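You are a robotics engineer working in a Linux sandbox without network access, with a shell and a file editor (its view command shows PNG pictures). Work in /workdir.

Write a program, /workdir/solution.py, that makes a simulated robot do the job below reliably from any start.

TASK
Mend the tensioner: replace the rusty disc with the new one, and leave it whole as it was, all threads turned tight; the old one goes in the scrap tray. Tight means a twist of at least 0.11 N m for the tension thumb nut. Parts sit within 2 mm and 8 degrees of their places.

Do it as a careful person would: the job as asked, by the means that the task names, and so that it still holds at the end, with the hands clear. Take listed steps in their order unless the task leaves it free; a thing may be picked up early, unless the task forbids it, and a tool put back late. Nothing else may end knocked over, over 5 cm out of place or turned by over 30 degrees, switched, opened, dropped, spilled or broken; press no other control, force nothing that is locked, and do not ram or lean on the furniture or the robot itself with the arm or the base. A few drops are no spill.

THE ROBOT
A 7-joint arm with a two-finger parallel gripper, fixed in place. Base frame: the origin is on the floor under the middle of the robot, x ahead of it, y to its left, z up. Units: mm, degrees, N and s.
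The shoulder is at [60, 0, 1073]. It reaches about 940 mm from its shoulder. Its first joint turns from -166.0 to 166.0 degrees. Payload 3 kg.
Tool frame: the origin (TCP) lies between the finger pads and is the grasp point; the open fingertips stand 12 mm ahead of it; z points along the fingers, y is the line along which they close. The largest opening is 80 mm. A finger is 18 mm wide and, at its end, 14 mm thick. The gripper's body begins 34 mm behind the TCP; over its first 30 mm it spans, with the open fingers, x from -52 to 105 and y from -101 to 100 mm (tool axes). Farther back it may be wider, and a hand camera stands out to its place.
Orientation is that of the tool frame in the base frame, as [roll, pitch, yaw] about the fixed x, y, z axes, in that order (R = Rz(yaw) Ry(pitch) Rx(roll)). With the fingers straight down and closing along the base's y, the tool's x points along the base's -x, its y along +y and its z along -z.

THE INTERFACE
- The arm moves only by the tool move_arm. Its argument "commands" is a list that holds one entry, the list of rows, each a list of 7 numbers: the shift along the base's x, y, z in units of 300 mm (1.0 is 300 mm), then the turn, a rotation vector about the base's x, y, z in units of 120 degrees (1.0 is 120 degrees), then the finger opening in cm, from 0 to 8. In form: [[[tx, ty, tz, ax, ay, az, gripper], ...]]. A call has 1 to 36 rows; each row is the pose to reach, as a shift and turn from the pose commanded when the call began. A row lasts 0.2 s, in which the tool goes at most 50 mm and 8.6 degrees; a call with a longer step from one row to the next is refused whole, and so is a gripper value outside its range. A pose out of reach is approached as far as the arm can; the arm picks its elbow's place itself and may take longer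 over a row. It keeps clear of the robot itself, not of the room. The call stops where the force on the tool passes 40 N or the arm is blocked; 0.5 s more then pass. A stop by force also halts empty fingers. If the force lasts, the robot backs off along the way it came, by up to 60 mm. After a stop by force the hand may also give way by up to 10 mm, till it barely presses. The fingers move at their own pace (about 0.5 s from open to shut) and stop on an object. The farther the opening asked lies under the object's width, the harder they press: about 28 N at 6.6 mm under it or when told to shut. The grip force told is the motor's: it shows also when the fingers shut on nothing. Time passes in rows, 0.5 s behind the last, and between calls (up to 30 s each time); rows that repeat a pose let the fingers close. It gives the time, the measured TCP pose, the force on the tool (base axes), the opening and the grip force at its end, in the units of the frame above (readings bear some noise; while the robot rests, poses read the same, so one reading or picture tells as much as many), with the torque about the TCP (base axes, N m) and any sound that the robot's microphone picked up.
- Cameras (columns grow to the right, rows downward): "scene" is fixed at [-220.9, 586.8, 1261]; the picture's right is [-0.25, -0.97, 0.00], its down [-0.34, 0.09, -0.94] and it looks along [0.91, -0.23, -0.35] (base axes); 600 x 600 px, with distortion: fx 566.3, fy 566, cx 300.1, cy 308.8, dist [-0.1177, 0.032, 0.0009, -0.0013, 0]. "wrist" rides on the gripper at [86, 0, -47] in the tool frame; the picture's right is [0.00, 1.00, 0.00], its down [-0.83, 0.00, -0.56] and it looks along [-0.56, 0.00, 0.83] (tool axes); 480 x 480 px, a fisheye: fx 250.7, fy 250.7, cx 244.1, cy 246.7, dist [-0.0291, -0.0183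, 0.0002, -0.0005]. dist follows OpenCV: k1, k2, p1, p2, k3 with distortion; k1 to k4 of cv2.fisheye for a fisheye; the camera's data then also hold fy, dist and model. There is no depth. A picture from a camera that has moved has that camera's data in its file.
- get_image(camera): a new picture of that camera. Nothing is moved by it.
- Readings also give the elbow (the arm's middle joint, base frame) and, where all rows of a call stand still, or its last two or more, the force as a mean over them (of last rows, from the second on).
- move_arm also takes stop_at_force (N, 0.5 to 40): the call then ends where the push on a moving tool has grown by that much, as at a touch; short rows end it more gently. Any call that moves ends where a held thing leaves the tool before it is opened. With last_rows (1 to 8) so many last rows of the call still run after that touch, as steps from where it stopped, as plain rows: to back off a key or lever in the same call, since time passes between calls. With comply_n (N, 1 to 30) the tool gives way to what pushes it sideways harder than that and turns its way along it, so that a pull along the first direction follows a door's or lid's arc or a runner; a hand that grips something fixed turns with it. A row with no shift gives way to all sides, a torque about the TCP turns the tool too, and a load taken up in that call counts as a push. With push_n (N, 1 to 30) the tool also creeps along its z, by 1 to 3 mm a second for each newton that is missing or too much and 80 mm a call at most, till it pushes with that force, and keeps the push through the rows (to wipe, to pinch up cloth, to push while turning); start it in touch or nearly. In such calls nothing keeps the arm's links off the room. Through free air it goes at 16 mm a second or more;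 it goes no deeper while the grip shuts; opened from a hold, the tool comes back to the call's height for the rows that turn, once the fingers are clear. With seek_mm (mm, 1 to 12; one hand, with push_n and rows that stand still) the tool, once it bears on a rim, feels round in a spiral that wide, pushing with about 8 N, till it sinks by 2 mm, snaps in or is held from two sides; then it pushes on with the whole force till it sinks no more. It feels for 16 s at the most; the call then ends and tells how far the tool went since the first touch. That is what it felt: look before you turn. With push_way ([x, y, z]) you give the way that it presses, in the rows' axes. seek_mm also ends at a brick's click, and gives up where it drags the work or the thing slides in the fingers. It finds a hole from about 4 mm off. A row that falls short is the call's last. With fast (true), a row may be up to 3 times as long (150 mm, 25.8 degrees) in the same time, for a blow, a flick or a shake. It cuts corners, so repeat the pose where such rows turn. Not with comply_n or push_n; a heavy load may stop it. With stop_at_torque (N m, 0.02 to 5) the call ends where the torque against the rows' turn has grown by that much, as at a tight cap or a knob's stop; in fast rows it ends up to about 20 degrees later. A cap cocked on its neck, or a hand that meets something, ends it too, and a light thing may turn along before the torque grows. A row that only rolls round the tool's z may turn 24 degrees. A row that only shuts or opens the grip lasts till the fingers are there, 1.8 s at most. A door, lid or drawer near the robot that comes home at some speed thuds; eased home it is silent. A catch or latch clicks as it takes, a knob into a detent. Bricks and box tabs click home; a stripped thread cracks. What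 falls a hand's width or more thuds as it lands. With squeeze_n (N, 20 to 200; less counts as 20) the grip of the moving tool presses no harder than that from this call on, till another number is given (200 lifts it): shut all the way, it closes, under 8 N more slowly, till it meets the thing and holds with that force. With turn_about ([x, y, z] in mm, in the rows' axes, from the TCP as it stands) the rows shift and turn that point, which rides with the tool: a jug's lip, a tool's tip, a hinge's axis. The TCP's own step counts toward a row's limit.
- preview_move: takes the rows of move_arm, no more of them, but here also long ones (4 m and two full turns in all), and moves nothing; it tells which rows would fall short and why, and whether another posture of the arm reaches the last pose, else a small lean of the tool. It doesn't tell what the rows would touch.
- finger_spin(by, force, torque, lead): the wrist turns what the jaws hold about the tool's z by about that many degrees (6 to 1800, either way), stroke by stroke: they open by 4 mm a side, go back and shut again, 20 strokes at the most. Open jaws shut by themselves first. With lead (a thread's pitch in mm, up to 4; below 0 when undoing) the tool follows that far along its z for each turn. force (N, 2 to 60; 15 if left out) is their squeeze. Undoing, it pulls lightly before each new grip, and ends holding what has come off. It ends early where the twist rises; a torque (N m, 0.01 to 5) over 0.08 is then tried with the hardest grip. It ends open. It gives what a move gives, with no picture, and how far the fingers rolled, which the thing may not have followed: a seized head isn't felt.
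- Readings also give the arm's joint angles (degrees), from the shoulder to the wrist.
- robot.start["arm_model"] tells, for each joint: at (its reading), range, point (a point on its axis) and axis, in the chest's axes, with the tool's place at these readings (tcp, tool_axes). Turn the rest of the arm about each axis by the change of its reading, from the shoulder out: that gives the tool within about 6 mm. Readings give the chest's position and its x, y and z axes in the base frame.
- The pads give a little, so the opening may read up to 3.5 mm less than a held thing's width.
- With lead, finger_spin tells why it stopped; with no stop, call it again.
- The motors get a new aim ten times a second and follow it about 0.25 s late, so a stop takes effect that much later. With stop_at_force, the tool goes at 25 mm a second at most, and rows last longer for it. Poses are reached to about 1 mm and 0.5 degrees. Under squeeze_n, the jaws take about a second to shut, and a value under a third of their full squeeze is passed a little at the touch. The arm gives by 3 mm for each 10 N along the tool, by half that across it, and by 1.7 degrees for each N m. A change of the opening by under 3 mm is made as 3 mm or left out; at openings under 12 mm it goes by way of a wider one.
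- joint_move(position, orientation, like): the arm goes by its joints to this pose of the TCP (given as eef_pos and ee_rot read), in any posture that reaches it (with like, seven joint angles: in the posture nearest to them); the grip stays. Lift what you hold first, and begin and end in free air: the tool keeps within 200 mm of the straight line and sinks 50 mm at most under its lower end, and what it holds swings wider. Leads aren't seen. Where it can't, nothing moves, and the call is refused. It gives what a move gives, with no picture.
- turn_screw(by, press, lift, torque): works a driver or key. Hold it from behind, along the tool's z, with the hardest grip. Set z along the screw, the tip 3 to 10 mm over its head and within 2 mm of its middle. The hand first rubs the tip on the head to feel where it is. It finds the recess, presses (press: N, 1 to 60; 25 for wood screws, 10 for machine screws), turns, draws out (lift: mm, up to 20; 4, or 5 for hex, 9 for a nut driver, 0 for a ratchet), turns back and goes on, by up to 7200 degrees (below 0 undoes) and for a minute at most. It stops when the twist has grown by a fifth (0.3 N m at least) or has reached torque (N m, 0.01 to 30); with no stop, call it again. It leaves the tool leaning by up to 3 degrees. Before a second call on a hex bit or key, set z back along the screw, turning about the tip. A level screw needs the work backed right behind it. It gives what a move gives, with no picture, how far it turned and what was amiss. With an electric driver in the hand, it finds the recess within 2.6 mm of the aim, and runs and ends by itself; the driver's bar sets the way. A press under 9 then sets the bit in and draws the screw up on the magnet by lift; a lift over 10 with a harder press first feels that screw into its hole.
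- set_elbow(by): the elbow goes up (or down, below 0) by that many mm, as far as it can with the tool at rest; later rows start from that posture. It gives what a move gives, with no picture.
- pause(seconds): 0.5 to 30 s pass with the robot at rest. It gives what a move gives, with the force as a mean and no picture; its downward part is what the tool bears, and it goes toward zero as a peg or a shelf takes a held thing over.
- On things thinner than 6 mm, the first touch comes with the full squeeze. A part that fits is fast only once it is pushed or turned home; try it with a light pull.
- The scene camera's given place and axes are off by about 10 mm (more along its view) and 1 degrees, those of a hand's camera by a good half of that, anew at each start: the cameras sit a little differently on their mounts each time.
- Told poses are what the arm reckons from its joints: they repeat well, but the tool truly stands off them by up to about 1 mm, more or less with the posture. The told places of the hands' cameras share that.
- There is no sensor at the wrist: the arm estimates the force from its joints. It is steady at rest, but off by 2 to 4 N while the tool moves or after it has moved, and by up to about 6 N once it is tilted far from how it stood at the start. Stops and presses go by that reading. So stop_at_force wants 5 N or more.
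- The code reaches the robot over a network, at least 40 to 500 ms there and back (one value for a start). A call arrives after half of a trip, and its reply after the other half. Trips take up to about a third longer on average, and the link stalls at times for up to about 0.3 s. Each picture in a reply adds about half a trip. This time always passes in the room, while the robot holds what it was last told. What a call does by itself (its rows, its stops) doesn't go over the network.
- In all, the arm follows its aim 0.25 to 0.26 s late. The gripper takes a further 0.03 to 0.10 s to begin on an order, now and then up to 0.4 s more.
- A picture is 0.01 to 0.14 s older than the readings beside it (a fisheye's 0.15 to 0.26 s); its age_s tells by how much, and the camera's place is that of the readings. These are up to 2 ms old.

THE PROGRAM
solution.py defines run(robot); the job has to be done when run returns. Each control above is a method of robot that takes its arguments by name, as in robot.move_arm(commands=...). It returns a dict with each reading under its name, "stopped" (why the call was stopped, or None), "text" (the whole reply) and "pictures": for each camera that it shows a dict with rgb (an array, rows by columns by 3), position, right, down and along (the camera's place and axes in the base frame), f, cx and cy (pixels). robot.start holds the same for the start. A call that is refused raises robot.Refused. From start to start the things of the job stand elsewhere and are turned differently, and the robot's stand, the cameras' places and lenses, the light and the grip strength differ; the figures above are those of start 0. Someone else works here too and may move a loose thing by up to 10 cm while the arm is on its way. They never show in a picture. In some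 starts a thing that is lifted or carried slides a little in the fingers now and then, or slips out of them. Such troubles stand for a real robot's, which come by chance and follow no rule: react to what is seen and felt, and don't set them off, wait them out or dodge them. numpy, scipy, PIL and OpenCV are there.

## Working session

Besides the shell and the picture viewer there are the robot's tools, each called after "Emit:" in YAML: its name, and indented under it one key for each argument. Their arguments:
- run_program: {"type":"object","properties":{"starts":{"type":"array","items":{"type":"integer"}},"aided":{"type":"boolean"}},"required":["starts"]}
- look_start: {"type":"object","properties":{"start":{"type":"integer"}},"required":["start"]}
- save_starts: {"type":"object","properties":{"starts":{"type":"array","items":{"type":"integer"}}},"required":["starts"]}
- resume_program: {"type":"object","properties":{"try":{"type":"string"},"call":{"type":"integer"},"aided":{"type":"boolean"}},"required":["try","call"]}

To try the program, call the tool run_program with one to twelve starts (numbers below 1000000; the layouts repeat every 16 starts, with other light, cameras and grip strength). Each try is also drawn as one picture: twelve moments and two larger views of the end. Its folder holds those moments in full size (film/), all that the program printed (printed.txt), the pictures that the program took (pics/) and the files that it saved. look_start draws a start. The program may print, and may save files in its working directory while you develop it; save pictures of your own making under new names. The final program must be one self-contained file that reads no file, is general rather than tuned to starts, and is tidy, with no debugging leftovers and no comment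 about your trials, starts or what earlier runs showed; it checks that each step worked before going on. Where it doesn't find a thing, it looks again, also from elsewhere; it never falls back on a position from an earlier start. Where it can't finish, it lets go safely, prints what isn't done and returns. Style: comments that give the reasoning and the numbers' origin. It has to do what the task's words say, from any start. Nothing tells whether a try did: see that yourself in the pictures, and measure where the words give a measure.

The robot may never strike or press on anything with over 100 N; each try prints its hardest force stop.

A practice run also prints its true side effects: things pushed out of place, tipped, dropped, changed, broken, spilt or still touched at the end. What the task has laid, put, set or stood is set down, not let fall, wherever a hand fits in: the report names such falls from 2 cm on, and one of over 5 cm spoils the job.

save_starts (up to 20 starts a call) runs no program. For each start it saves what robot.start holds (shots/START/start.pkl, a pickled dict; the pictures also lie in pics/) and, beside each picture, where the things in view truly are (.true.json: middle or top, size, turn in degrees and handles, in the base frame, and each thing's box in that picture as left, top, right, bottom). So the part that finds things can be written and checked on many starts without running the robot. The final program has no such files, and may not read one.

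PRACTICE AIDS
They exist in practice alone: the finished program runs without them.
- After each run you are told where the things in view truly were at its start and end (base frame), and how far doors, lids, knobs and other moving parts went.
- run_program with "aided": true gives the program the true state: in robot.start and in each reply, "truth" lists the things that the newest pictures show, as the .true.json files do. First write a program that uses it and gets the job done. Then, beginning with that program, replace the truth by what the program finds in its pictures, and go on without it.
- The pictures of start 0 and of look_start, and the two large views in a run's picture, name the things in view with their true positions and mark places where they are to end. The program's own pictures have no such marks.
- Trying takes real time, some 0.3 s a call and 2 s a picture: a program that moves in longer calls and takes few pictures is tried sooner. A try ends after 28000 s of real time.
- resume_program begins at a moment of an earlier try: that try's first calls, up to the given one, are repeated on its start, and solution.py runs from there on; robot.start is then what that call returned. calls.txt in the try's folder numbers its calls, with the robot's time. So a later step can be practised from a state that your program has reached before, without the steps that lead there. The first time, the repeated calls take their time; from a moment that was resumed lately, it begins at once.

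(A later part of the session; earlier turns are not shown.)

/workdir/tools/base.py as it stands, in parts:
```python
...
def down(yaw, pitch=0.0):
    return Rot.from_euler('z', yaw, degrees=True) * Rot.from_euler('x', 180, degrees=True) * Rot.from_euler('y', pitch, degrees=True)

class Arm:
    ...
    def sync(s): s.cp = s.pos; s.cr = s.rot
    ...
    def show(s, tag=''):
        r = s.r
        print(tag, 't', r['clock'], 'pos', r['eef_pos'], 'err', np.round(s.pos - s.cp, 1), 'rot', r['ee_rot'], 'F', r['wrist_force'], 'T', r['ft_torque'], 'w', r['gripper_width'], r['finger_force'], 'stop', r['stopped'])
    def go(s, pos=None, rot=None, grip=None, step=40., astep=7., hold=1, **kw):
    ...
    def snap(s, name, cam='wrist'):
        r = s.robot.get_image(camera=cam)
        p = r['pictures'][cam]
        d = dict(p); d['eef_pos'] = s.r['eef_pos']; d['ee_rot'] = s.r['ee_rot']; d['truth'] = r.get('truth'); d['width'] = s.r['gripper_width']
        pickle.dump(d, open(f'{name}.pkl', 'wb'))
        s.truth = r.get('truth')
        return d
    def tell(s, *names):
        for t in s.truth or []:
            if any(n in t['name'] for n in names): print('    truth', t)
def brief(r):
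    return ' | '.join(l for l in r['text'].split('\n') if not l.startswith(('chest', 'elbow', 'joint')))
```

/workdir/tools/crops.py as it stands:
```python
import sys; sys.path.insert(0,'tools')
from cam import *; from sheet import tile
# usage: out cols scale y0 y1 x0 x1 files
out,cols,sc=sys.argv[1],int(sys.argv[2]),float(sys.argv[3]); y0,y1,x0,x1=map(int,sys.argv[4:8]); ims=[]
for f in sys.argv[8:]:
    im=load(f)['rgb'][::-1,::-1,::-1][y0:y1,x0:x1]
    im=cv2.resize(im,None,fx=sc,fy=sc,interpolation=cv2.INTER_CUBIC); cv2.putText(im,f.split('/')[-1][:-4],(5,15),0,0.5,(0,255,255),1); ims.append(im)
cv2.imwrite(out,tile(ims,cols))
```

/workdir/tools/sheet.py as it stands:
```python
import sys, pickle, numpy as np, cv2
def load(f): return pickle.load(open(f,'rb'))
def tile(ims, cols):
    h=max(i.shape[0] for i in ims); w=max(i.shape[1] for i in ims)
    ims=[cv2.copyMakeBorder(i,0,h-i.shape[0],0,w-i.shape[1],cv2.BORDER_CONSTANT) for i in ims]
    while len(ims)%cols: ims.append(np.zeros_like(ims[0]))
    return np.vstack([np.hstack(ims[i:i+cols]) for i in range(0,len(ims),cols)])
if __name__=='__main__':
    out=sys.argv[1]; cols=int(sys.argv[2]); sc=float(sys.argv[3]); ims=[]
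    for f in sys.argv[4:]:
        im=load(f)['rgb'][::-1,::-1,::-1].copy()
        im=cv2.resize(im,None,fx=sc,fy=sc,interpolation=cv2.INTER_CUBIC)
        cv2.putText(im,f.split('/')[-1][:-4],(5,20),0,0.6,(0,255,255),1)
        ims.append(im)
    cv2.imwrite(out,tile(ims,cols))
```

```bash
cd /workdir; head -8 runs/006_start0/printed.txt | cut -c1-200; python3 tools/crops.py view/s1.png 6 2 90 220 170 310 runs/006_start0/t{0,1,2,3,4,5,6,7,8,9,10,11}.pkl
```

```text
plain 1.5 0 [1.1, -0.6, 944.4] -> [0.3, -0.2, 929.0] [-1.7, 4.6, 2.7] 
plain 0 1.5 [0.1, 1.4, 944.6] -> [-0.4, 0.6, 928.2] [-0.2, 0.6, 1.6] 
plain 0 -1.5 [-0.7, -1.6, 943.9] -> [-0.4, -0.5, 937.9] [2.6, 1.5, 0.2] stopped in row 9: the force on
plain 2.2 0 [2.3, -1.4, 945.0] -> [2.1, -0.9, 939.3] [1.4, -0.4, 0.2] stopped in row 9: the force on
plain 0 2.2 [-0.2, 1.7, 944.4] -> [-0.3, 1.5, 938.1] [-0.6, -1.1, 2.3] stopped in row 8: the force on
plain 0 -2.2 [0.6, -2.1, 943.8] -> [0.4, -2.1, 938.5] [0.0, -0.2, 3.2] stopped in row 9: the force on
touch 2.2 0 [1.9, -0.1, 943.6] -> [2.5, 0.2, 938.7] [-0.7, -1.3, 1.8] stopped in row 7: the force on
   seek [-0.2, 0.3, 893.9] 9.400000000000034 -0.6, 2.1] | mean force: [0.03, -0.34, 4.23] | ft_torque: [0.13, 0.15, -0.05] | gripper_width: 29.8 | finger_force: 16.6 | the tool went since the first to
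```

View /workdir/view/s1.png

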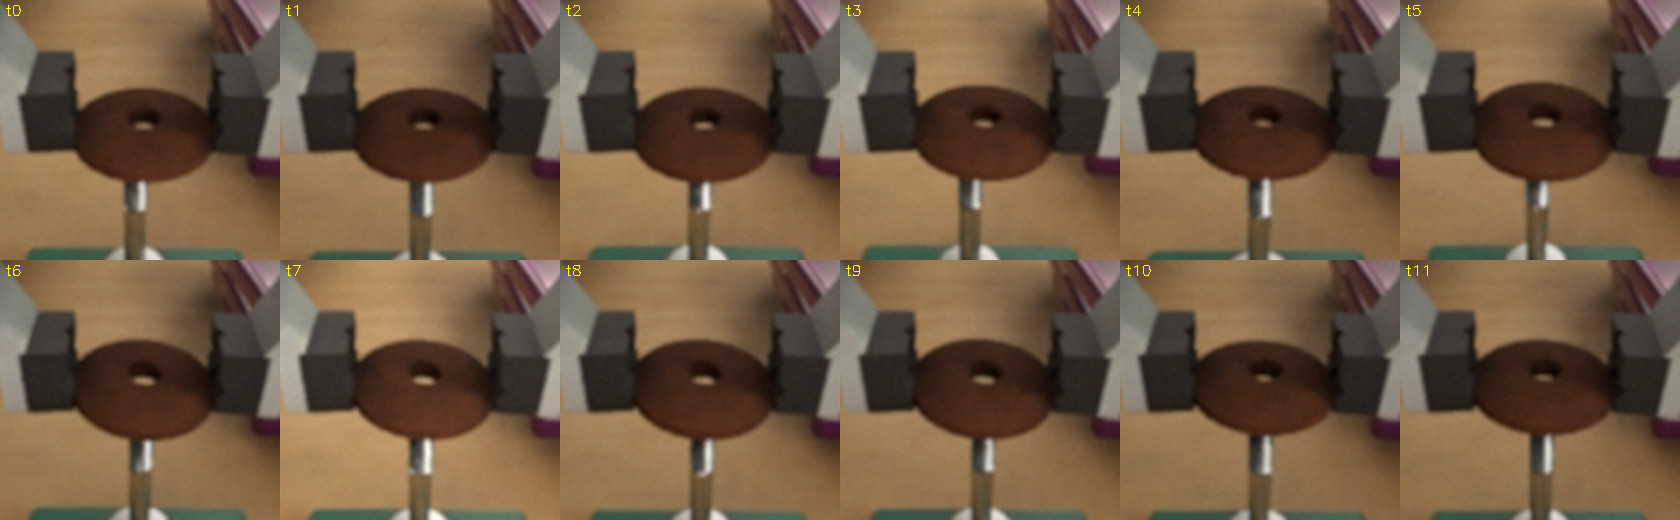

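```bash
cd /workdir; cat > tools/exp5.py <<'EOF'
def run(robot):
    a = Arm(robot); a.grip = 0
    T = np.array([541.05, 611.75, 0])
    def off():
        e = a.pos - T; return np.round([e @ U, e @ V, e[2]], 1).tolist()
    S = np.array([581., 445, 0])
    a.go(S + Z * 960, down(225)); a.snap('tray_above'); a.go(S + Z * 846, step=20); a.go(S + Z * 830, step=2, stop_at_force=6, hold=0); a.show('tray'); a.snap('tray_at'); a.snap('tray_scene', 'scene')
    a.go(grip=38, hold=3); a.go(S + Z * 870, step=10); a.snap('tray_left'); a.tell('rusty'); a.go(S + Z * 965)
    parks = {n: T + U * u + V * v for n, (u, v) in dict(nut=(-250, -120), spring=(-190, -120), washer=(-130, -120), disc=(-70, -120)).items()}
    parks['new'] = T + U * -122 + V * -40
    for name, zp, w, z in [('new', 852, 30, 894), ('disc', 832.8, 30, 899.5), ('washer', 833, 23, 905), ('spring', 833, 19, 911), ('nut', 833.5, 25, 929)]:
        P = parks[name]
        a.go(P + Z * 965, grip=w + 15); a.go(P + Z * (zp + 25)); a.snap(name + '_over'); a.go(P + Z * zp, step=5, stop_at_force=8, hold=0); a.show('at ' + name); a.snap(name + '_at')
        a.go(grip=0, hold=6); a.show('shut'); a.go(P + Z * (zp + 20), step=5); a.snap(name + '_up')
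        a.go(P + Z * 960); a.go(T + Z * 960); a.snap(name + '_post'); a.go(T + Z * 945, step=5); print(off())
        if name == 'nut': break
        a.go(T + Z * 928, step=1.5, stop_at_force=7, hold=0); print('touch', off(), a.r['wrist_force'], (a.r['stopped'] or '')[:30])
        a.r = robot.move_arm(commands=[[[0, 0, 0, 0, 0, 0, 0]] * 3], push_n=5, seek_mm=4); a.sync()
        print('   seek', off(), brief(a.r)[100:]); a.snap(name + '_seated')
        a.go(grip=w + 12, hold=3); a.go(T + Z * 960, step=10); a.snap(name + '_done'); a.tell(name if name != 'new' else 'disc')
    a.go(T + Z * 925, step=1, stop_at_force=6, hold=0); print('touch', off(), a.r['wrist_force'], (a.r['stopped'] or '')[:30]); a.snap('nut_touch'); a.tell('nut')
EOF
cat tools/base.py tools/exp5.py > solution.py
```

```text
(no output)
```

Emit:
resume_program:
  try: "runs/004_start0"
  call: 104
  aided: true

```text
start 0: the program ran to its end; ended at 517 s after 96 calls; force stops 0; side effects: tension knob is still touched; picture: runs/007_start0/film.png
truly, at the start (base frame, mm): disc middle [426.0, 670.0, 842.0], turned -45.0 degrees; disc middle [541.0, 612.0, 889.0], turned -45.0 degrees; release washer middle [541.0, 612.0, 895.0], turned -45.0 degrees; beehive spring middle [541.0, 612.0, 907.0], turned -45.0 degrees; tension thumb nut middle [541.0, 612.0, 923.0], turned -45.0 degrees; rusty disc middle [541.0, 612.0, 884.0], turned -45.0 degrees; scrap tray top [581.0, 445.0, 824.0], turned -65.0 degrees
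truly, at the end (base frame, mm): disc middle [541.0, 611.0, 884.0], turned -45.0 degrees; disc middle [541.0, 611.0, 889.0], turned -45.0 degrees; release washer middle [541.0, 611.0, 895.0], turned -45.0 degrees; beehive spring middle [541.0, 611.0, 907.0], turned -45.0 degrees; tension thumb nut middle [541.0, 612.0, 929.0], turned 135.0 degrees; rusty disc middle [582.0, 444.0, 826.0], turned -45.0 degrees; scrap tray top [583.0, 444.0, 824.0], turned -65.0 degrees; tensioner block middle [541.0, 612.0, 874.0], turned -45.0 degrees; scrap tray middle [583.0, 444.0, 832.0], turned -65.0 degrees; pegboard middle [407.0, 732.0, 833.0], turned -45.0 degrees; belt pack middle [778.0, 665.0, 875.0], turned -39.0 degrees; belt pack middle [778.0, 665.0, 853.0], turned -42.0 degrees; belt pack middle [778.0, 665.0, 831.0], turned -45.0 degrees; polythene tube middle [354.0, 919.0, 820.0], its own corners [[230.0, 902.0, 820.0], [336.0, 795.0, 820.0], [477.0, 937.0, 820.0], [371.0, 1043.0, 820.0]], 100% lying open; belt pack middle [905.0, 537.0, 831.0], turned -49.0 degrees
{'name': 'disc', 'centre': [541.0, 611.0, 889.0], 'size': [30.0, 32.0, 5.0], 'yaw': -45.0, 'tilt': 0, 'foot_top_z': [887.0, 892.0]}
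    truth {'name': 'rusty disc', 'centre': [582.0, 444.0, 826.0], 'size': [30.0, 32.0, 5.0], 'yaw': -45.0, 'tilt': 180, 'foot_top_z': [824.0, 829.0]}
at washer t 429.5 pos [364.1, 618.8, 833.6] err [-0.2 -0.   0.6] rot [179.8, 0.8, -134.9] F [-0.8, 0.9, 1.6] T [-0.13, 0.11, -0.06] w 38.0 0.0 stop None
shut t 433.1 pos [364.1, 618.7, 833.7] err [-0.2 -0.1  0.7] rot [179.8, 0.9, -134.9] F [-0.9, 0.9, 1.7] T [-0.13, 0.08, -0.06] w 22.6 16.7 stop None
[-0.1, -0.6, 945.4]
touch [-0.1, -0.4, 928.4] [0.6, -0.2, 2.3] 
   seek [-0.2, -1.3, 905.7] .3, 0.8] | mean force: [-2.01, -0.94, 3.97] | ft_torque: [0.0, 0.01, -0.19] | gripper_width: 22.6 | finger_force: 16.9 | the tool went since the first touch: [-0.6, -0.6, 0.1] | stopped in row 3: it sank and bears again, or is held from two sides; the commanded pose is now the measured one
    truth {'name': 'release washer', 'centre': [541.0, 611.0, 895.0], 'size': [23.0, 23.0, 6.0], 'yaw': -45.0, 'tilt': 0, 'foot_top_z': [892.0, 898.0]}
at spring t 465.1 pos [322.1, 661.2, 833.1] err [ 0.3 -0.   0.1] rot [179.9, 1.4, -134.9] F [-0.8, -0.6, 1.1] T [0.13, 0.03, -0.03] w 35.5 0.0 stop None
shut t 468.8 pos [322.1, 661.1, 833.2] err [ 0.3 -0.1  0.2] rot [179.8, 1.4, -135.0] F [-0.9, -0.6, 1.1] T [0.12, 0.03, -0.05] w 18.8 17.2 stop None
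[-0.3, 0.4, 945.2]
touch [-0.2, -0.0, 927.3] [-1.9, 0.5, 2.0] 
   seek [-0.1, -1.1, 911.1] 9, 0.4] | mean force: [-0.98, 0.42, 4.87] | ft_torque: [-0.02, 0.18, -0.07] | gripper_width: 18.8 | finger_force: 16.8 | the tool went since the first touch: [-0.9, -1.2, -0.1] | stopped in row 3: it sank and bears again, or is held from two sides; the commanded pose is now the measured one
    truth {'name': 'beehive spring', 'centre': [541.0, 611.0, 907.0], 'size': [19.0, 19.0, 18.0], 'yaw': -45.0, 'tilt': 0, 'foot_top_z': [898.0, 916.0]}
at nut t 499.4 pos [279.6, 703.6, 834.0] err [ 0.2 -0.1  0.5] rot [179.8, 1.9, -135.0] F [0.4, 1.2, 0.3] T [0.01, 0.18, -0.1] w 39.8 0.1 stop None
shut t 503.0 pos [279.6, 703.5, 834.1] err [ 0.2 -0.2  0.6] rot [179.8, 1.9, -135.0] F [0.4, 1.2, 0.2] T [0.01, 0.16, -0.11] w 24.5 16.7 stop None
[-0.1, -0.1, 944.9]
touch [-0.3, 0.4, 935.8] [-1.2, 0.8, 2.1] stopped in row 14: the force o
    truth {'name': 'tension thumb nut', 'centre': [541.0, 612.0, 929.0], 'size': [25.0, 26.0, 15.0], 'yaw': 135.0, 'tilt': 0, 'foot_top_z': [922.0, 937.0]}
```

```bash
cd /workdir; R=runs/007_start0; grep -v truth $R/printed.txt | head -12| cut -c1-230; tail -4 $R/calls.txt; python3 tools/sheet.py view/s1.png 4 1 $R/{tray_above,tray_at,tray_left,new_over}.pkl; python3 tools/crops.py view/s2.png 7 2 70 230 170 305 $R/{new_at,new_up,new_seated,new_done,disc_up,disc_seated,disc_done,washer_up,washer_done,spring_up,spring_seated,nut_up,nut_post,nut_touch}.pkl; python3 -c "
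import cv2,numpy as np
a=cv2.imread('view/s1.png');b=cv2.imread('view/s2.png');b=cv2.copyMakeBorder(b,0,0,0,a.shape[1]-b.shape[1],0);cv2.imwrite('view/s1.png',np.vstack([a,b]))"
```

```text
tray t 345.2 pos [580.8, 445.0, 836.9] err [0. 0. 0.] rot [-180.0, 0.0, -134.9] F [0.5, -1.6, 1.5] T [0.42, 0.03, -0.18] w 29.9 16.9 stop stopped in row 8: the force on the tool changed by as much as was asked; the commanded pose 
at new t 360.1 pos [426.3, 669.8, 851.7] err [-0.2  0.1 -0.3] rot [-180.0, 0.1, -134.9] F [-0.3, -0.8, 3.6] T [0.08, 0.17, 0.09] w 44.9 0.0 stop None
shut t 363.7 pos [426.3, 669.7, 851.4] err [-0.2 -0.  -0.6] rot [-180.0, 0.0, -134.9] F [0.2, -0.9, 3.1] T [0.09, 0.22, 0.07] w 29.9 17.2 stop None
[-0.2, -0.1, 944.5]
touch [0.1, 0.1, 927.5] [-1.0, -0.4, 0.7] 
   seek [0.1, -0.6, 893.7] 6, 0.8] | mean force: [0.39, 0.0, 3.35] | ft_torque: [0.06, 0.26, -0.12] | gripper_width: 29.9 | finger_force: 16.4 | the tool went since the first touch: [-0.6, -0.5, 0.0] | stopped in row 3: it sank an
at disc t 395.2 pos [406.4, 576.1, 833.4] err [-0.3 -0.3  0.6] rot [179.9, 0.5, -134.9] F [0.3, 1.4, 2.9] T [0.01, 0.17, 0.1] w 44.9 0.1 stop None
shut t 398.7 pos [406.3, 576.0, 833.5] err [-0.4 -0.4  0.7] rot [179.9, 0.5, -134.9] F [0.1, 1.4, 3.0] T [0.02, 0.15, 0.09] w 29.9 16.4 stop None
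[-0.5, -0.3, 945.5]
touch [-0.2, -0.1, 928.2] [0.1, -0.7, 0.3] 
   seek [-0.2, -0.7, 900.1] 9, 1.9] | mean force: [-0.26, -0.15, 3.91] | ft_torque: [0.05, 0.21, -0.1] | gripper_width: 29.9 | finger_force: 16.4 | the tool went since the first touch: [-0.5, -0.7, -0.1] | stopped in row 3: it san
at washer t 429.5 pos [364.1, 618.8, 833.6] err [-0.2 -0.   0.6] rot [179.8, 0.8, -134.9] F [-0.8, 0.9, 1.6] T [-0.13, 0.11, -0.06] w 38.0 0.0 stop None
197 510.6 s get_image
198 512.6 s move_arm
199 516.4 s move_arm
200 516.9 s get_image
```

View /workdir/view/s1.png

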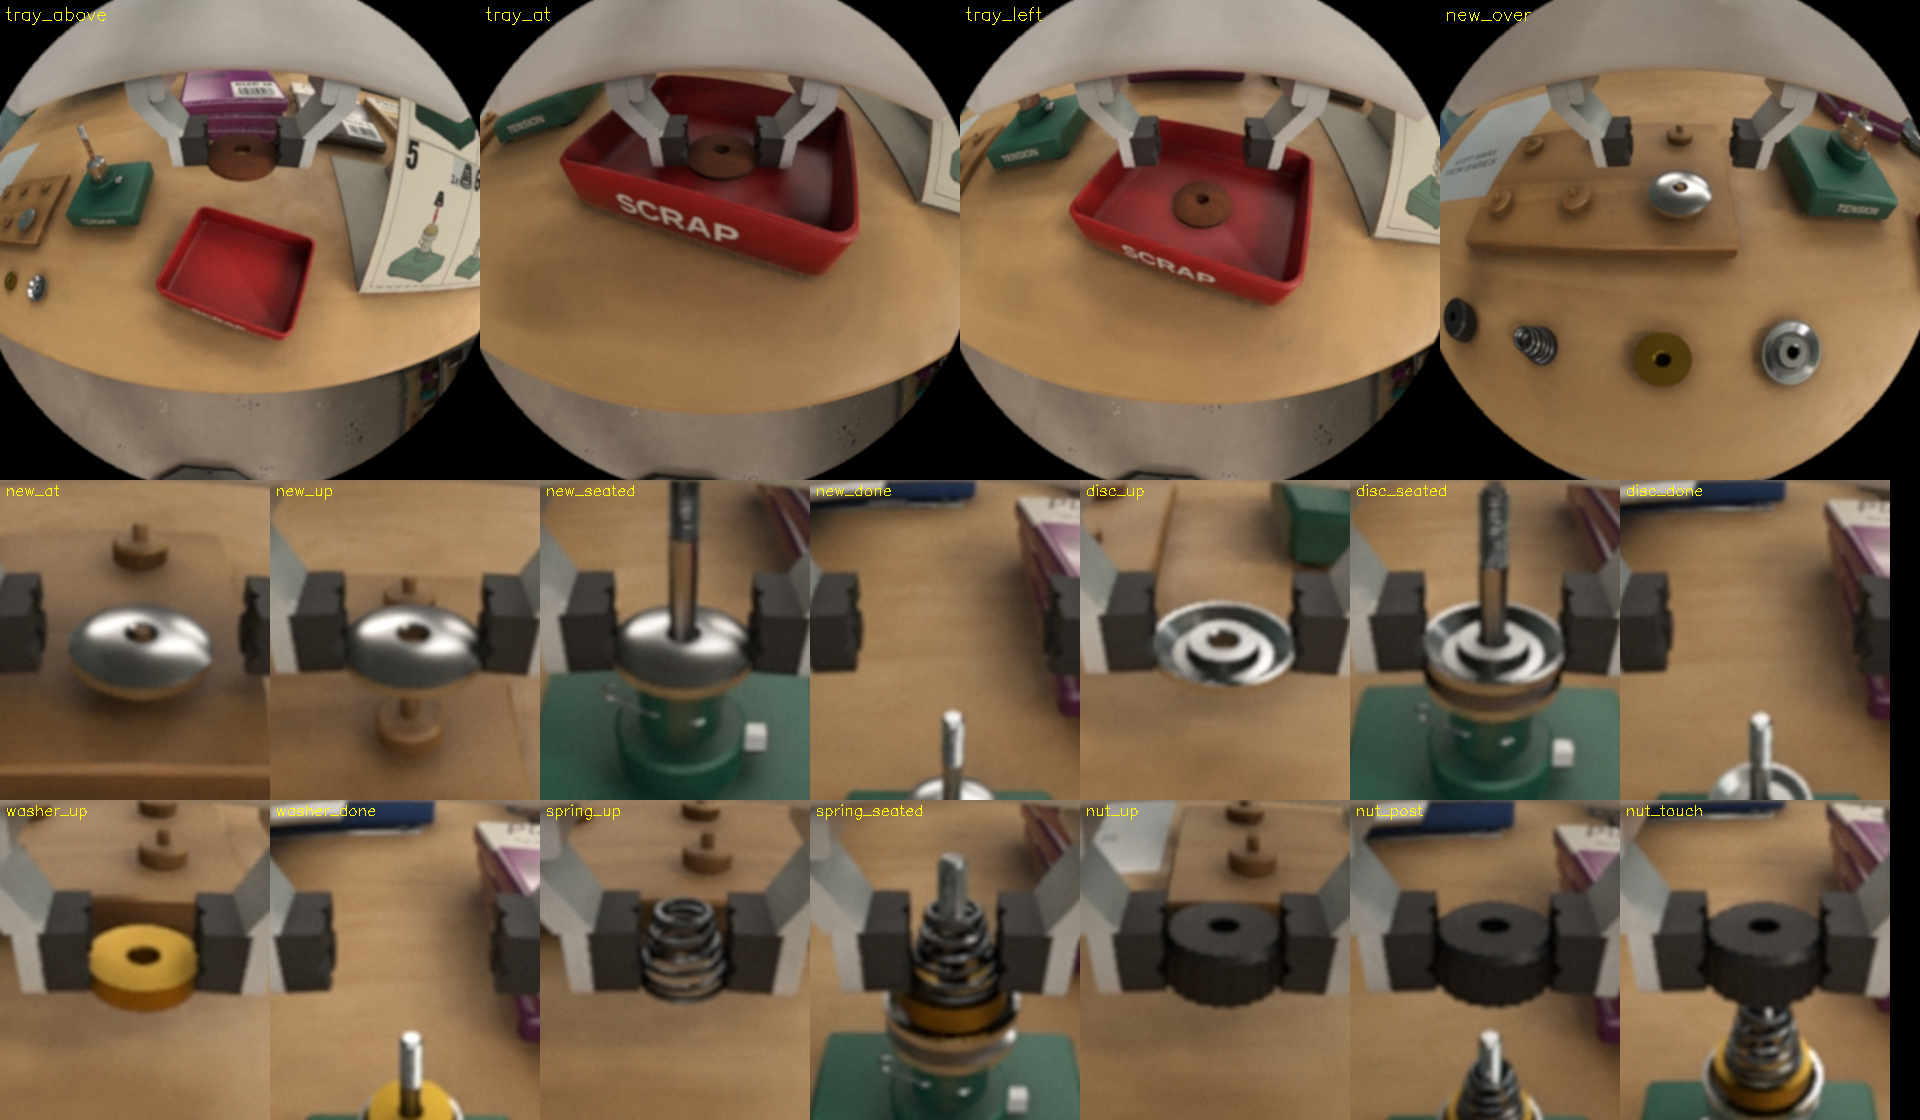

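```bash
cd /workdir; cat > tools/exp6.py <<'EOF'
def run(robot):
    a = Arm(robot); a.grip = 0
    T = np.array([541.05, 611.75, 0])
    a.go(rot=down(225)); a.show()
    for i in range(5):
        a.r = robot.finger_spin(by=1800, lead=1.0, force=20, torque=0.16); print(a.r['text']); a.sync()
        a.snap(f'n{i+1}'); a.tell('nut', 'spring')
        if a.r['stopped']: break
    a.grip = a.r['gripper_width']
    a.go(grip=0, hold=6, squeeze_n=200); a.show('shut')
    for i in range(3):
        a.go(rot=a.cr * Rot.from_euler('z', 12, degrees=True), astep=1.5, stop_at_torque=0.2, hold=0); a.show('twist'); a.snap('x'); a.tell('nut')
    a.go(grip=45, hold=3); a.show('open'); a.go(a.cp + Z * 50, step=10); a.snap('end'); a.tell('nut', 'spring', 'disc', 'washer')
EOF
cat tools/base.py tools/exp6.py > solution.py
```

```text
(no output)
```

Emit:
resume_program:
  try: "runs/007_start0"
  call: 199
  aided: true

```text
start 0: the program ran to its end; ended at 688 s after 17 calls; force stops 0; side effects: none; picture: runs/008_start0/film.png
truly, at the start (base frame, mm): disc middle [426.0, 670.0, 842.0], turned -45.0 degrees; disc middle [541.0, 612.0, 889.0], turned -45.0 degrees; release washer middle [541.0, 612.0, 895.0], turned -45.0 degrees; beehive spring middle [541.0, 612.0, 907.0], turned -45.0 degrees; tension thumb nut middle [541.0, 612.0, 923.0], turned -45.0 degrees; rusty disc middle [541.0, 612.0, 884.0], turned -45.0 degrees; scrap tray top [581.0, 445.0, 824.0], turned -65.0 degrees
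truly, at the end (base frame, mm): disc middle [541.0, 611.0, 884.0], turned -45.0 degrees; disc middle [541.0, 611.0, 889.0], turned -45.0 degrees; release washer middle [541.0, 611.0, 895.0], turned -45.0 degrees; beehive spring middle [541.0, 611.0, 907.0], turned -45.0 degrees; tension thumb nut middle [540.0, 611.0, 923.0], turned 115.0 degrees; rusty disc middle [582.0, 444.0, 826.0], turned -45.0 degrees; scrap tray top [583.0, 444.0, 824.0], turned -65.0 degrees; tensioner block middle [540.0, 611.0, 874.0], turned -45.0 degrees; scrap tray middle [583.0, 444.0, 832.0], turned -65.0 degrees; pegboard middle [407.0, 732.0, 833.0], turned -45.0 degrees; belt pack middle [778.0, 665.0, 875.0], turned -39.0 degrees; belt pack middle [778.0, 665.0, 853.0], turned -42.0 degrees; belt pack middle [778.0, 665.0, 831.0], turned -45.0 degrees; polythene tube middle [354.0, 919.0, 820.0], its own corners [[230.0, 902.0, 820.0], [336.0, 795.0, 820.0], [477.0, 937.0, 820.0], [371.0, 1043.0, 820.0]], 100% lying open; belt pack middle [905.0, 537.0, 831.0], turned -49.0 degrees
h {'name': 'tension thumb nut', 'centre': [540.0, 611.0, 923.0], 'size': [25.0, 26.0, 15.0], 'yaw': 119.0, 'tilt': 0, 'foot_top_z': [916.0, 931.0]}
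shut t 676.4 pos [540.2, 611.1, 932.2] err [0. 0. 0.] rot [-179.1, 1.1, -89.2] F [0.4, 1.5, 0.2] T [0.01, 0.33, -0.21] w 25.0 28.1 stop None
twist t 677.8 pos [540.2, 611.1, 932.2] err [0. 0. 0.] rot [-179.1, 1.1, -90.4] F [-0.4, 1.2, 1.0] T [-0.05, 0.28, -0.2] w 24.9 28.2 stop stopped in row 3: the torque grew by the amount asked; the commanded pose is now the measured one
    truth {'name': 'tension thumb nut', 'centre': [540.0, 611.0, 923.0], 'size': [25.0, 26.0, 15.0], 'yaw': 117.0, 'tilt': 0, 'foot_top_z': [916.0, 931.0]}
twist t 679.9 pos [540.2, 611.1, 932.2] err [0. 0. 0.] rot [-179.2, 1.1, -90.8] F [1.2, 0.5, 1.9] T [0.0, 0.3, -0.09] w 24.9 27.8 stop stopped in row 2: the torque grew by the amount asked; the commanded pose is now the measured one
    truth {'name': 'tension thumb nut', 'centre': [540.0, 611.0, 923.0], 'size': [25.0, 26.0, 15.0], 'yaw': 116.0, 'tilt': 0, 'foot_top_z': [916.0, 931.0]}
twist t 681.9 pos [540.2, 611.1, 932.2] err [0. 0. 0.] rot [-179.2, 1.1, -91.3] F [0.0, -0.7, 0.9] T [0.07, 0.28, -0.09] w 24.8 28.3 stop stopped in row 3: the torque grew by the amount asked; the commanded pose is now the measured one
    truth {'name': 'tension thumb nut', 'centre': [540.0, 611.0, 923.0], 'size': [25.0, 26.0, 15.0], 'yaw': 115.0, 'tilt': 0, 'foot_top_z': [916.0, 931.0]}
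open t 684.6 pos [540.2, 611.1, 932.2] err [0. 0. 0.] rot [-179.2, 1.1, -91.1] F [0.1, -0.3, 0.4] T [0.13, 0.25, -0.03] w 44.8 0.1 stop None
    truth {'name': 'disc', 'centre': [541.0, 611.0, 884.0], 'size': [30.0, 32.0, 5.0], 'yaw': -45.0, 'tilt': 180, 'foot_top_z': [882.0, 887.0]}
    truth {'name': 'disc', 'centre': [541.0, 611.0, 889.0], 'size': [30.0, 32.0, 5.0], 'yaw': -45.0, 'tilt': 0, 'foot_top_z': [887.0, 892.0]}
    truth {'name': 'release washer', 'centre': [541.0, 611.0, 895.0], 'size': [23.0, 23.0, 6.0], 'yaw': -45.0, 'tilt': 0, 'foot_top_z': [892.0, 898.0]}
    truth {'name': 'beehive spring', 'centre': [541.0, 611.0, 907.0], 'size': [19.0, 19.0, 18.0], 'yaw': -45.0, 'tilt': 0, 'foot_top_z': [898.0, 916.0]}
    truth {'name': 'tension thumb nut', 'centre': [540.0, 611.0, 923.0], 'size': [25.0, 26.0, 15.0], 'yaw': 115.0, 'tilt': 0, 'foot_top_z': [916.0, 931.0]}
    truth {'name': 'rusty disc', 'centre': [582.0, 444.0, 826.0], 'size': [30.0, 32.0, 5.0], 'yaw': -45.0, 'tilt': 180, 'foot_top_z': [824.0, 829.0]}
```

```bash
cd /workdir; R=runs/008_start0; grep -v -e chest -e elbow $R/printed.txt | head -42| cut -c1-200 | paste -sd'|' | sed 's/|clock/\nclock/g'
```

```text
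 t 517.8 pos [541.2, 612.4, 935.9] err [0. 0. 0.] rot [-180.0, 0.0, -134.9] F [1.3, 2.6, 1.8] T [0.29, 0.17, -0.15] w 24.5 16.7 stop None
clock: 579.6|eef_pos: [540.8, 612.1, 933.9]|ee_rot: [179.7, -0.8, 124.2]|wrist_force: [0.4, -0.4, 0.0]|mean force: [0.46, -0.37, -0.05]|ft_torque: [0.2, 0.22, -0.02]|gripper_width: 38.5|finger_force: 0.1|joint angles: [54.4, 52.4, -4.7, 58.7, 4.7, 68.5, 105.7]|fingers rolled: 1000.0|strokes: 7|    truth {'name': 'beehive spring', 'centre': [541.0, 611.0, 907.0], 'size': [19.0, 19.0, 18.0], 'yaw': -45.0, 'tilt': 0, 'foot_top_z': [898.0, 916.0]}|    truth {'name': 'tension thumb nut', 'centre': [541.0, 612.0, 927.0], 'size': [25.0, 26.0, 15.0], 'yaw': -146.0, 'tilt': 0, 'foot_top_z': [919.0, 934.0]}
clock: 649.9|eef_pos: [540.3, 611.8, 931.9]|ee_rot: [178.8, -0.6, 123.1]|wrist_force: [-0.3, -0.2, 0.6]|mean force: [-0.22, -0.26, 0.59]|ft_torque: [0.02, 0.09, 0.0]|gripper_width: 38.4|finger_force: 0.0|joint angles: [54.9, 51.5, -5.2, 60.8, 4.7, 66.6, 106.8]|fingers rolled: 1080.0|strokes: 7|    truth {'name': 'beehive spring', 'centre': [541.0, 611.0, 907.0], 'size': [19.0, 19.0, 18.0], 'yaw': -45.0, 'tilt': 0, 'foot_top_z': [898.0, 916.0]}|    truth {'name': 'tension thumb nut', 'centre': [540.0, 612.0, 924.0], 'size': [25.0, 26.0, 15.0], 'yaw': -147.0, 'tilt': 0, 'foot_top_z': [916.0, 931.0]}
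clock: 673.2|eef_pos: [540.2, 611.1, 932.2]|ee_rot: [-179.1, 1.1, -89.3]|wrist_force: [-0.8, 0.2, -0.1]|mean force: [-0.71, 0.25, -0.13]|ft_torque: [0.02, 0.16, -0.17]|gripper_width: 38.2|finger_force: 0.1|joint angles: [41.3, 52.4, 17.8, 61.2, -15.3, 67.0, -32.6]|fingers rolled: 87.0|strokes: 3|stopped: the twist at the wrist rose to the torque asked for|    truth {'name': 'beehive spring', 'centre': [541.0, 611.0, 907.0], 'size': [19.0, 19.0, 18.0], 'yaw': -45.0, 'tilt': 0, 'foot_top_z': [898.0, 916.0]}|    truth {'name': 'tension thumb nut', 'centre': [540.0, 611.0, 923.0], 'size': [25.0, 26.0, 15.0], 'yaw': 119.0, 'tilt': 0, 'foot_top_z': [916.0, 931.0]}|shut t 676.4 pos [540.2, 611.1, 932.2] err [0. 0. 0.] rot [-179.1, 1.1, -89.2] F [0.4, 1.5, 0.2] T [0.01, 0.33, -0.21] w 25.0 28.1 stop None
```

```bash
cd /workdir; tail -14 runs/008_start0/calls.txt | head -6; cat > tools/exp7.py <<'EOF'
def run(robot):
    a = Arm(robot); a.grip = 0
    def tr():
        r = robot.get_image(camera='wrist')
        return [(t['name'][-5:], t['yaw'], t['centre']) for t in r['truth'] if 'nut' in t['name'] or 'washer' in t['name'] or 'block' in t['name']]
    a.go(grip=0, hold=6, squeeze_n=200); a.show('shut'); print(tr())
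    y0 = a.r['ee_rot'][2]; tot = 0
    for step, n in [(-1.5, 4), (-5, 6), (5, 4), (2, 18)]:
        for i in range(n):
            tot += step
            a.go(rot=a.cr * Rot.from_euler('z', step, degrees=True), astep=1.5, hold=2)
            print('cmd', tot, 'got', round(y0 - a.r['ee_rot'][2], 1), 'Tz', a.r['ft_torque'][2], [l for l in a.r['text'].split('\n') if 'sound' in l or 'crack' in l or 'stopped' in l], tr() if i % 2 else '')
EOF
cat tools/base.py tools/exp7.py > solution.py
```

```text
203 649.9 s finger_spin
204 650.3 s get_image
205 673.2 s finger_spin
206 673.7 s get_image
207 676.4 s move_arm
208 677.8 s move_arm
```

Emit:
resume_program:
  try: "runs/008_start0"
  call: 205
  aided: true

```text
start 0: the program ran to its end; ended at 748 s after 50 calls; force stops 0; side effects: tension knob is still touched; picture: runs/009_start0/film.png
truly, at the start (base frame, mm): disc middle [426.0, 670.0, 842.0], turned -45.0 degrees; disc middle [541.0, 612.0, 889.0], turned -45.0 degrees; release washer middle [541.0, 612.0, 895.0], turned -45.0 degrees; beehive spring middle [541.0, 612.0, 907.0], turned -45.0 degrees; tension thumb nut middle [541.0, 612.0, 923.0], turned -45.0 degrees; rusty disc middle [541.0, 612.0, 884.0], turned -45.0 degrees; scrap tray top [581.0, 445.0, 824.0], turned -65.0 degrees
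truly, at the end (base frame, mm): disc middle [541.0, 612.0, 884.0], turned -53.0 degrees; disc middle [541.0, 612.0, 889.0], turned -53.0 degrees; release washer middle [541.0, 612.0, 895.0], turned -53.0 degrees; beehive spring middle [541.0, 612.0, 907.0], turned -53.0 degrees; tension thumb nut middle [541.0, 612.0, 923.0], turned 92.0 degrees; rusty disc middle [582.0, 444.0, 826.0], turned -45.0 degrees; scrap tray top [583.0, 444.0, 824.0], turned -65.0 degrees; tensioner block middle [541.0, 612.0, 874.0], turned -53.0 degrees; scrap tray middle [583.0, 444.0, 832.0], turned -65.0 degrees; pegboard middle [407.0, 732.0, 833.0], turned -45.0 degrees; belt pack middle [778.0, 665.0, 875.0], turned -39.0 degrees; belt pack middle [778.0, 665.0, 853.0], turned -42.0 degrees; belt pack middle [778.0, 665.0, 831.0], turned -45.0 degrees; polythene tube middle [354.0, 919.0, 820.0], its own corners [[230.0, 902.0, 820.0], [336.0, 795.0, 820.0], [477.0, 937.0, 820.0], [371.0, 1043.0, 820.0]], 100% lying open; belt pack middle [905.0, 537.0, 831.0], turned -49.0 degrees
, 611.0, 895.0]), ('b nut', 127.0, [540.0, 611.0, 923.0]), ('block', -45.0, [540.0, 611.0, 874.0])]
cmd -21.0 got -21.0 Tz -0.31 [] 
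cmd -26.0 got -25.9 Tz -0.28 [] [('asher', -45.0, [541.0, 611.0, 895.0]), ('b nut', 136.0, [540.0, 611.0, 923.0]), ('block', -45.0, [540.0, 611.0, 874.0])]
cmd -31.0 got -30.9 Tz -0.25 [] 
cmd -36.0 got -35.9 Tz -0.24 [] [('asher', -45.0, [540.0, 611.0, 895.0]), ('b nut', 146.0, [540.0, 611.0, 924.0]), ('block', -45.0, [540.0, 611.0, 874.0])]
cmd -31.0 got -31.0 Tz -0.08 [] 
cmd -26.0 got -26.2 Tz -0.14 [] [('asher', -45.0, [541.0, 611.0, 895.0]), ('b nut', 136.0, [540.0, 611.0, 923.0]), ('block', -45.0, [540.0, 611.0, 874.0])]
cmd -21.0 got -21.2 Tz -0.05 [] 
cmd -16.0 got -16.3 Tz -0.24 [] [('asher', -45.0, [541.0, 611.0, 895.0]), ('b nut', 126.0, [540.0, 611.0, 923.0]), ('block', -45.0, [540.0, 611.0, 874.0])]
cmd -14.0 got -14.4 Tz -0.17 [] 
cmd -12.0 got -12.5 Tz -0.12 [] [('asher', -45.0, [541.0, 611.0, 895.0]), ('b nut', 122.0, [540.0, 611.0, 923.0]), ('block', -45.0, [540.0, 611.0, 874.0])]
cmd -10.0 got -10.6 Tz -0.16 [] 
cmd -8.0 got -8.2 Tz 0.02 [] [('asher', -45.0, [541.0, 611.0, 895.0]), ('b nut', 118.0, [540.0, 611.0, 923.0]), ('block', -45.0, [540.0, 611.0, 874.0])]
cmd -6.0 got -6.3 Tz 0.01 [] 
cmd -4.0 got -4.2 Tz -0.08 [] [('asher', -46.0, [541.0, 611.0, 895.0]), ('b nut', 114.0, [540.0, 611.0, 923.0]), ('block', -46.0, [540.0, 611.0, 874.0])]
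cmd -2.0 got -2.4 Tz 0.01 [] 
cmd 0.0 got -0.2 Tz 0.08 [] [('asher', -47.0, [540.0, 612.0, 895.0]), ('b nut', 110.0, [540.0, 612.0, 923.0]), ('block', -47.0, [540.0, 612.0, 874.0])]
cmd 2.0 got 1.7 Tz 0.06 [] 
cmd 4.0 got 3.5 Tz 0.22 [] [('asher', -49.0, [540.0, 611.0, 895.0]), ('b nut', 107.0, [540.0, 611.0, 923.0]), ('block', -48.0, [540.0, 611.0, 874.0])]
cmd 6.0 got 5.3 Tz 0.13 [] 
cmd 8.0 got 7.3 Tz 0.04 [] [('asher', -49.0, [540.0, 611.0, 895.0]), ('b nut', 103.0, [540.0, 611.0, 923.0]), ('block', -49.0, [540.0, 611.0, 874.0])]
cmd 10.0 got 9.4 Tz 0.13 [] 
cmd 12.0 got 11.4 Tz 0.06 [] [('asher', -51.0, [541.0, 612.0, 895.0]), ('b nut', 99.0, [540.0, 612.0, 923.0]), ('block', -50.0, [540.0, 612.0, 874.0])]
cmd 14.0 got 13.6 Tz 0.16 [] 
cmd 16.0 got 15.5 Tz 0.25 [] [('asher', -52.0, [541.0, 612.0, 895.0]), ('b nut', 95.0, [541.0, 612.0, 923.0]), ('block', -52.0, [541.0, 612.0, 874.0])]
cmd 18.0 got 17.5 Tz 0.32 [] 
cmd 20.0 got 19.4 Tz 0.27 [] [('asher', -53.0, [541.0, 612.0, 895.0]), ('b nut', 92.0, [541.0, 612.0, 923.0]), ('block', -53.0, [541.0, 612.0, 874.0])]
```

```bash
cd /workdir; cut -c1-200 runs/009_start0/printed.txt
```

```text
shut t 675.8 pos [540.4, 611.1, 932.0] err [ 0.   0.  -0.1] rot [-179.1, 1.1, -89.2] F [-0.5, 1.1, -0.1] T [0.04, 0.0, -0.15] w 25.0 28.4 stop None
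[('asher', -45.0, [541.0, 611.0, 895.0]), ('b nut', 119.0, [540.0, 611.0, 923.0]), ('block', -45.0, [540.0, 611.0, 874.0])]
cmd -1.5 got -1.4 Tz -0.17 [] 
cmd -3.0 got -2.8 Tz -0.18 [] [('asher', -45.0, [541.0, 611.0, 895.0]), ('b nut', 119.0, [540.0, 611.0, 923.0]), ('block', -45.0, [540.0, 611.0, 874.0])]
cmd -4.5 got -4.4 Tz -0.11 [] 
cmd -6.0 got -6.1 Tz 0.05 [] [('asher', -45.0, [541.0, 611.0, 895.0]), ('b nut', 119.0, [540.0, 611.0, 923.0]), ('block', -45.0, [540.0, 611.0, 874.0])]
cmd -11.0 got -10.7 Tz -0.06 [] 
cmd -16.0 got -16.0 Tz -0.2 [] [('asher', -45.0, [541.0, 611.0, 895.0]), ('b nut', 127.0, [540.0, 611.0, 923.0]), ('block', -45.0, [540.0, 611.0, 874.0])]
cmd -21.0 got -21.0 Tz -0.31 [] 
cmd -26.0 got -25.9 Tz -0.28 [] [('asher', -45.0, [541.0, 611.0, 895.0]), ('b nut', 136.0, [540.0, 611.0, 923.0]), ('block', -45.0, [540.0, 611.0, 874.0])]
cmd -31.0 got -30.9 Tz -0.25 [] 
cmd -36.0 got -35.9 Tz -0.24 [] [('asher', -45.0, [540.0, 611.0, 895.0]), ('b nut', 146.0, [540.0, 611.0, 924.0]), ('block', -45.0, [540.0, 611.0, 874.0])]
cmd -31.0 got -31.0 Tz -0.08 [] 
cmd -26.0 got -26.2 Tz -0.14 [] [('asher', -45.0, [541.0, 611.0, 895.0]), ('b nut', 136.0, [540.0, 611.0, 923.0]), ('block', -45.0, [540.0, 611.0, 874.0])]
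cmd -21.0 got -21.2 Tz -0.05 [] 
cmd -16.0 got -16.3 Tz -0.24 [] [('asher', -45.0, [541.0, 611.0, 895.0]), ('b nut', 126.0, [540.0, 611.0, 923.0]), ('block', -45.0, [540.0, 611.0, 874.0])]
cmd -14.0 got -14.4 Tz -0.17 [] 
cmd -12.0 got -12.5 Tz -0.12 [] [('asher', -45.0, [541.0, 611.0, 895.0]), ('b nut', 122.0, [540.0, 611.0, 923.0]), ('block', -45.0, [540.0, 611.0, 874.0])]
cmd -10.0 got -10.6 Tz -0.16 [] 
cmd -8.0 got -8.2 Tz 0.02 [] [('asher', -45.0, [541.0, 611.0, 895.0]), ('b nut', 118.0, [540.0, 611.0, 923.0]), ('block', -45.0, [540.0, 611.0, 874.0])]
cmd -6.0 got -6.3 Tz 0.01 [] 
cmd -4.0 got -4.2 Tz -0.08 [] [('asher', -46.0, [541.0, 611.0, 895.0]), ('b nut', 114.0, [540.0, 611.0, 923.0]), ('block', -46.0, [540.0, 611.0, 874.0])]
cmd -2.0 got -2.4 Tz 0.01 [] 
cmd 0.0 got -0.2 Tz 0.08 [] [('asher', -47.0, [540.0, 612.0, 895.0]), ('b nut', 110.0, [540.0, 612.0, 923.0]), ('block', -47.0, [540.0, 612.0, 874.0])]
cmd 2.0 got 1.7 Tz 0.06 [] 
cmd 4.0 got 3.5 Tz 0.22 [] [('asher', -49.0, [540.0, 611.0, 895.0]), ('b nut', 107.0, [540.0, 611.0, 923.0]), ('block', -48.0, [540.0, 611.0, 874.0])]
cmd 6.0 got 5.3 Tz 0.13 [] 
cmd 8.0 got 7.3 Tz 0.04 [] [('asher', -49.0, [540.0, 611.0, 895.0]), ('b nut', 103.0, [540.0, 611.0, 923.0]), ('block', -49.0, [540.0, 611.0, 874.0])]
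cmd 10.0 got 9.4 Tz 0.13 [] 
cmd 12.0 got 11.4 Tz 0.06 [] [('asher', -51.0, [541.0, 612.0, 895.0]), ('b nut', 99.0, [540.0, 612.0, 923.0]), ('block', -50.0, [540.0, 612.0, 874.0])]
cmd 14.0 got 13.6 Tz 0.16 [] 
cmd 16.0 got 15.5 Tz 0.25 [] [('asher', -52.0, [541.0, 612.0, 895.0]), ('b nut', 95.0, [541.0, 612.0, 923.0]), ('block', -52.0, [541.0, 612.0, 874.0])]
cmd 18.0 got 17.5 Tz 0.32 [] 
cmd 20.0 got 19.4 Tz 0.27 [] [('asher', -53.0, [541.0, 612.0, 895.0]), ('b nut', 92.0, [541.0, 612.0, 923.0]), ('block', -53.0, [541.0, 612.0, 874.0])]
```

```bash
cd /workdir; cat > tools/exp7.py <<'EOF'
def run(robot):
    a = Arm(robot); a.grip = 0
    def tr():
        r = robot.get_image(camera='wrist')
        d = {t['name'][-3:]: t['yaw'] for t in r['truth']}
        return d.get('nut'), d.get('her'), d.get('nut') - d.get('her')
    def steps(step, n, every):
        out = []
        for i in range(n):
            a.go(rot=a.cr * Rot.from_euler('z', step, degrees=True), astep=1.5, hold=2)
            out.append(a.r['ft_torque'][2])
            x = [l for l in a.r['text'].split('\n') if 'sound' in l or 'crack' in l or 'stopped' in l]
            if x: print(x)
            if (i + 1) % every == 0:
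                print(step, 'yaw', a.r['ee_rot'][2], 'Tz', out, round(np.mean(out), 3), tr()); out = []
    a.go(grip=45, hold=4); steps(2, 8, 8); steps(-2, 8, 8)
    a.go(grip=0, hold=6, squeeze_n=200); a.show('shut'); print(tr())
    steps(2, 32, 4)
    a.go(grip=45, hold=4); steps(2, 8, 8)
    a.go(grip=0, hold=6, squeeze_n=200); a.show('shut'); print(tr())
    steps(-2, 48, 4)
EOF
cat tools/base.py tools/exp7.py > solution.py
```

```text
(no output)
```

Emit:
resume_program:
  try: "runs/008_start0"
  call: 205
  aided: true

```text
start 0: the program crashed; ended at 690 s after 10 calls; force stops 0; side effects: none; picture: runs/010_start0/film.png
truly, at the start (base frame, mm): disc middle [426.0, 670.0, 842.0], turned -45.0 degrees; disc middle [541.0, 612.0, 889.0], turned -45.0 degrees; release washer middle [541.0, 612.0, 895.0], turned -45.0 degrees; beehive spring middle [541.0, 612.0, 907.0], turned -45.0 degrees; tension thumb nut middle [541.0, 612.0, 923.0], turned -45.0 degrees; rusty disc middle [541.0, 612.0, 884.0], turned -45.0 degrees; scrap tray top [581.0, 445.0, 824.0], turned -65.0 degrees
truly, at the end (base frame, mm): disc middle [541.0, 611.0, 884.0], turned -45.0 degrees; disc middle [541.0, 611.0, 889.0], turned -45.0 degrees; release washer middle [541.0, 611.0, 895.0], turned -45.0 degrees; beehive spring middle [541.0, 611.0, 907.0], turned -45.0 degrees; tension thumb nut middle [540.0, 611.0, 923.0], turned 119.0 degrees; rusty disc middle [582.0, 444.0, 826.0], turned -45.0 degrees; scrap tray top [583.0, 444.0, 824.0], turned -65.0 degrees; tensioner block middle [540.0, 611.0, 874.0], turned -45.0 degrees; scrap tray middle [583.0, 444.0, 832.0], turned -65.0 degrees; pegboard middle [407.0, 732.0, 833.0],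 turned -45.0 degrees; belt pack middle [778.0, 665.0, 875.0], turned -39.0 degrees; belt pack middle [778.0, 665.0, 853.0], turned -42.0 degrees; belt pack middle [778.0, 665.0, 831.0], turned -45.0 degrees; polythene tube middle [354.0, 919.0, 820.0], its own corners [[230.0, 902.0, 820.0], [336.0, 795.0, 820.0], [477.0, 937.0, 820.0], [371.0, 1043.0, 820.0]], 100% lying open; belt pack middle [905.0, 537.0, 831.0], turned -49.0 degrees
Traceback (most recent call last):
  File "solution.py", line 61, in run
    a.go(grip=45, hold=4); steps(2, 8, 8); steps(-2, 8, 8)
                           ~~~~~^^^^^^^^^
  File "solution.py", line 60, in steps
    print(step, 'yaw', a.r['ee_rot'][2], 'Tz', out, round(np.mean(out), 3), tr()); out = []
                                                                            ~~^^
  File "solution.py", line 50, in tr
    d = {t['name'][-3:]: t['yaw'] for t in r['truth']}
                         ~^^^^^^^
KeyError: 'yaw'
```

```bash
cd /workdir; sed -i "s/t\['yaw'\] for t/t.get('yaw') for t/" tools/exp7.py; cat tools/base.py tools/exp7.py > solution.py
```

```text
(no output)
```

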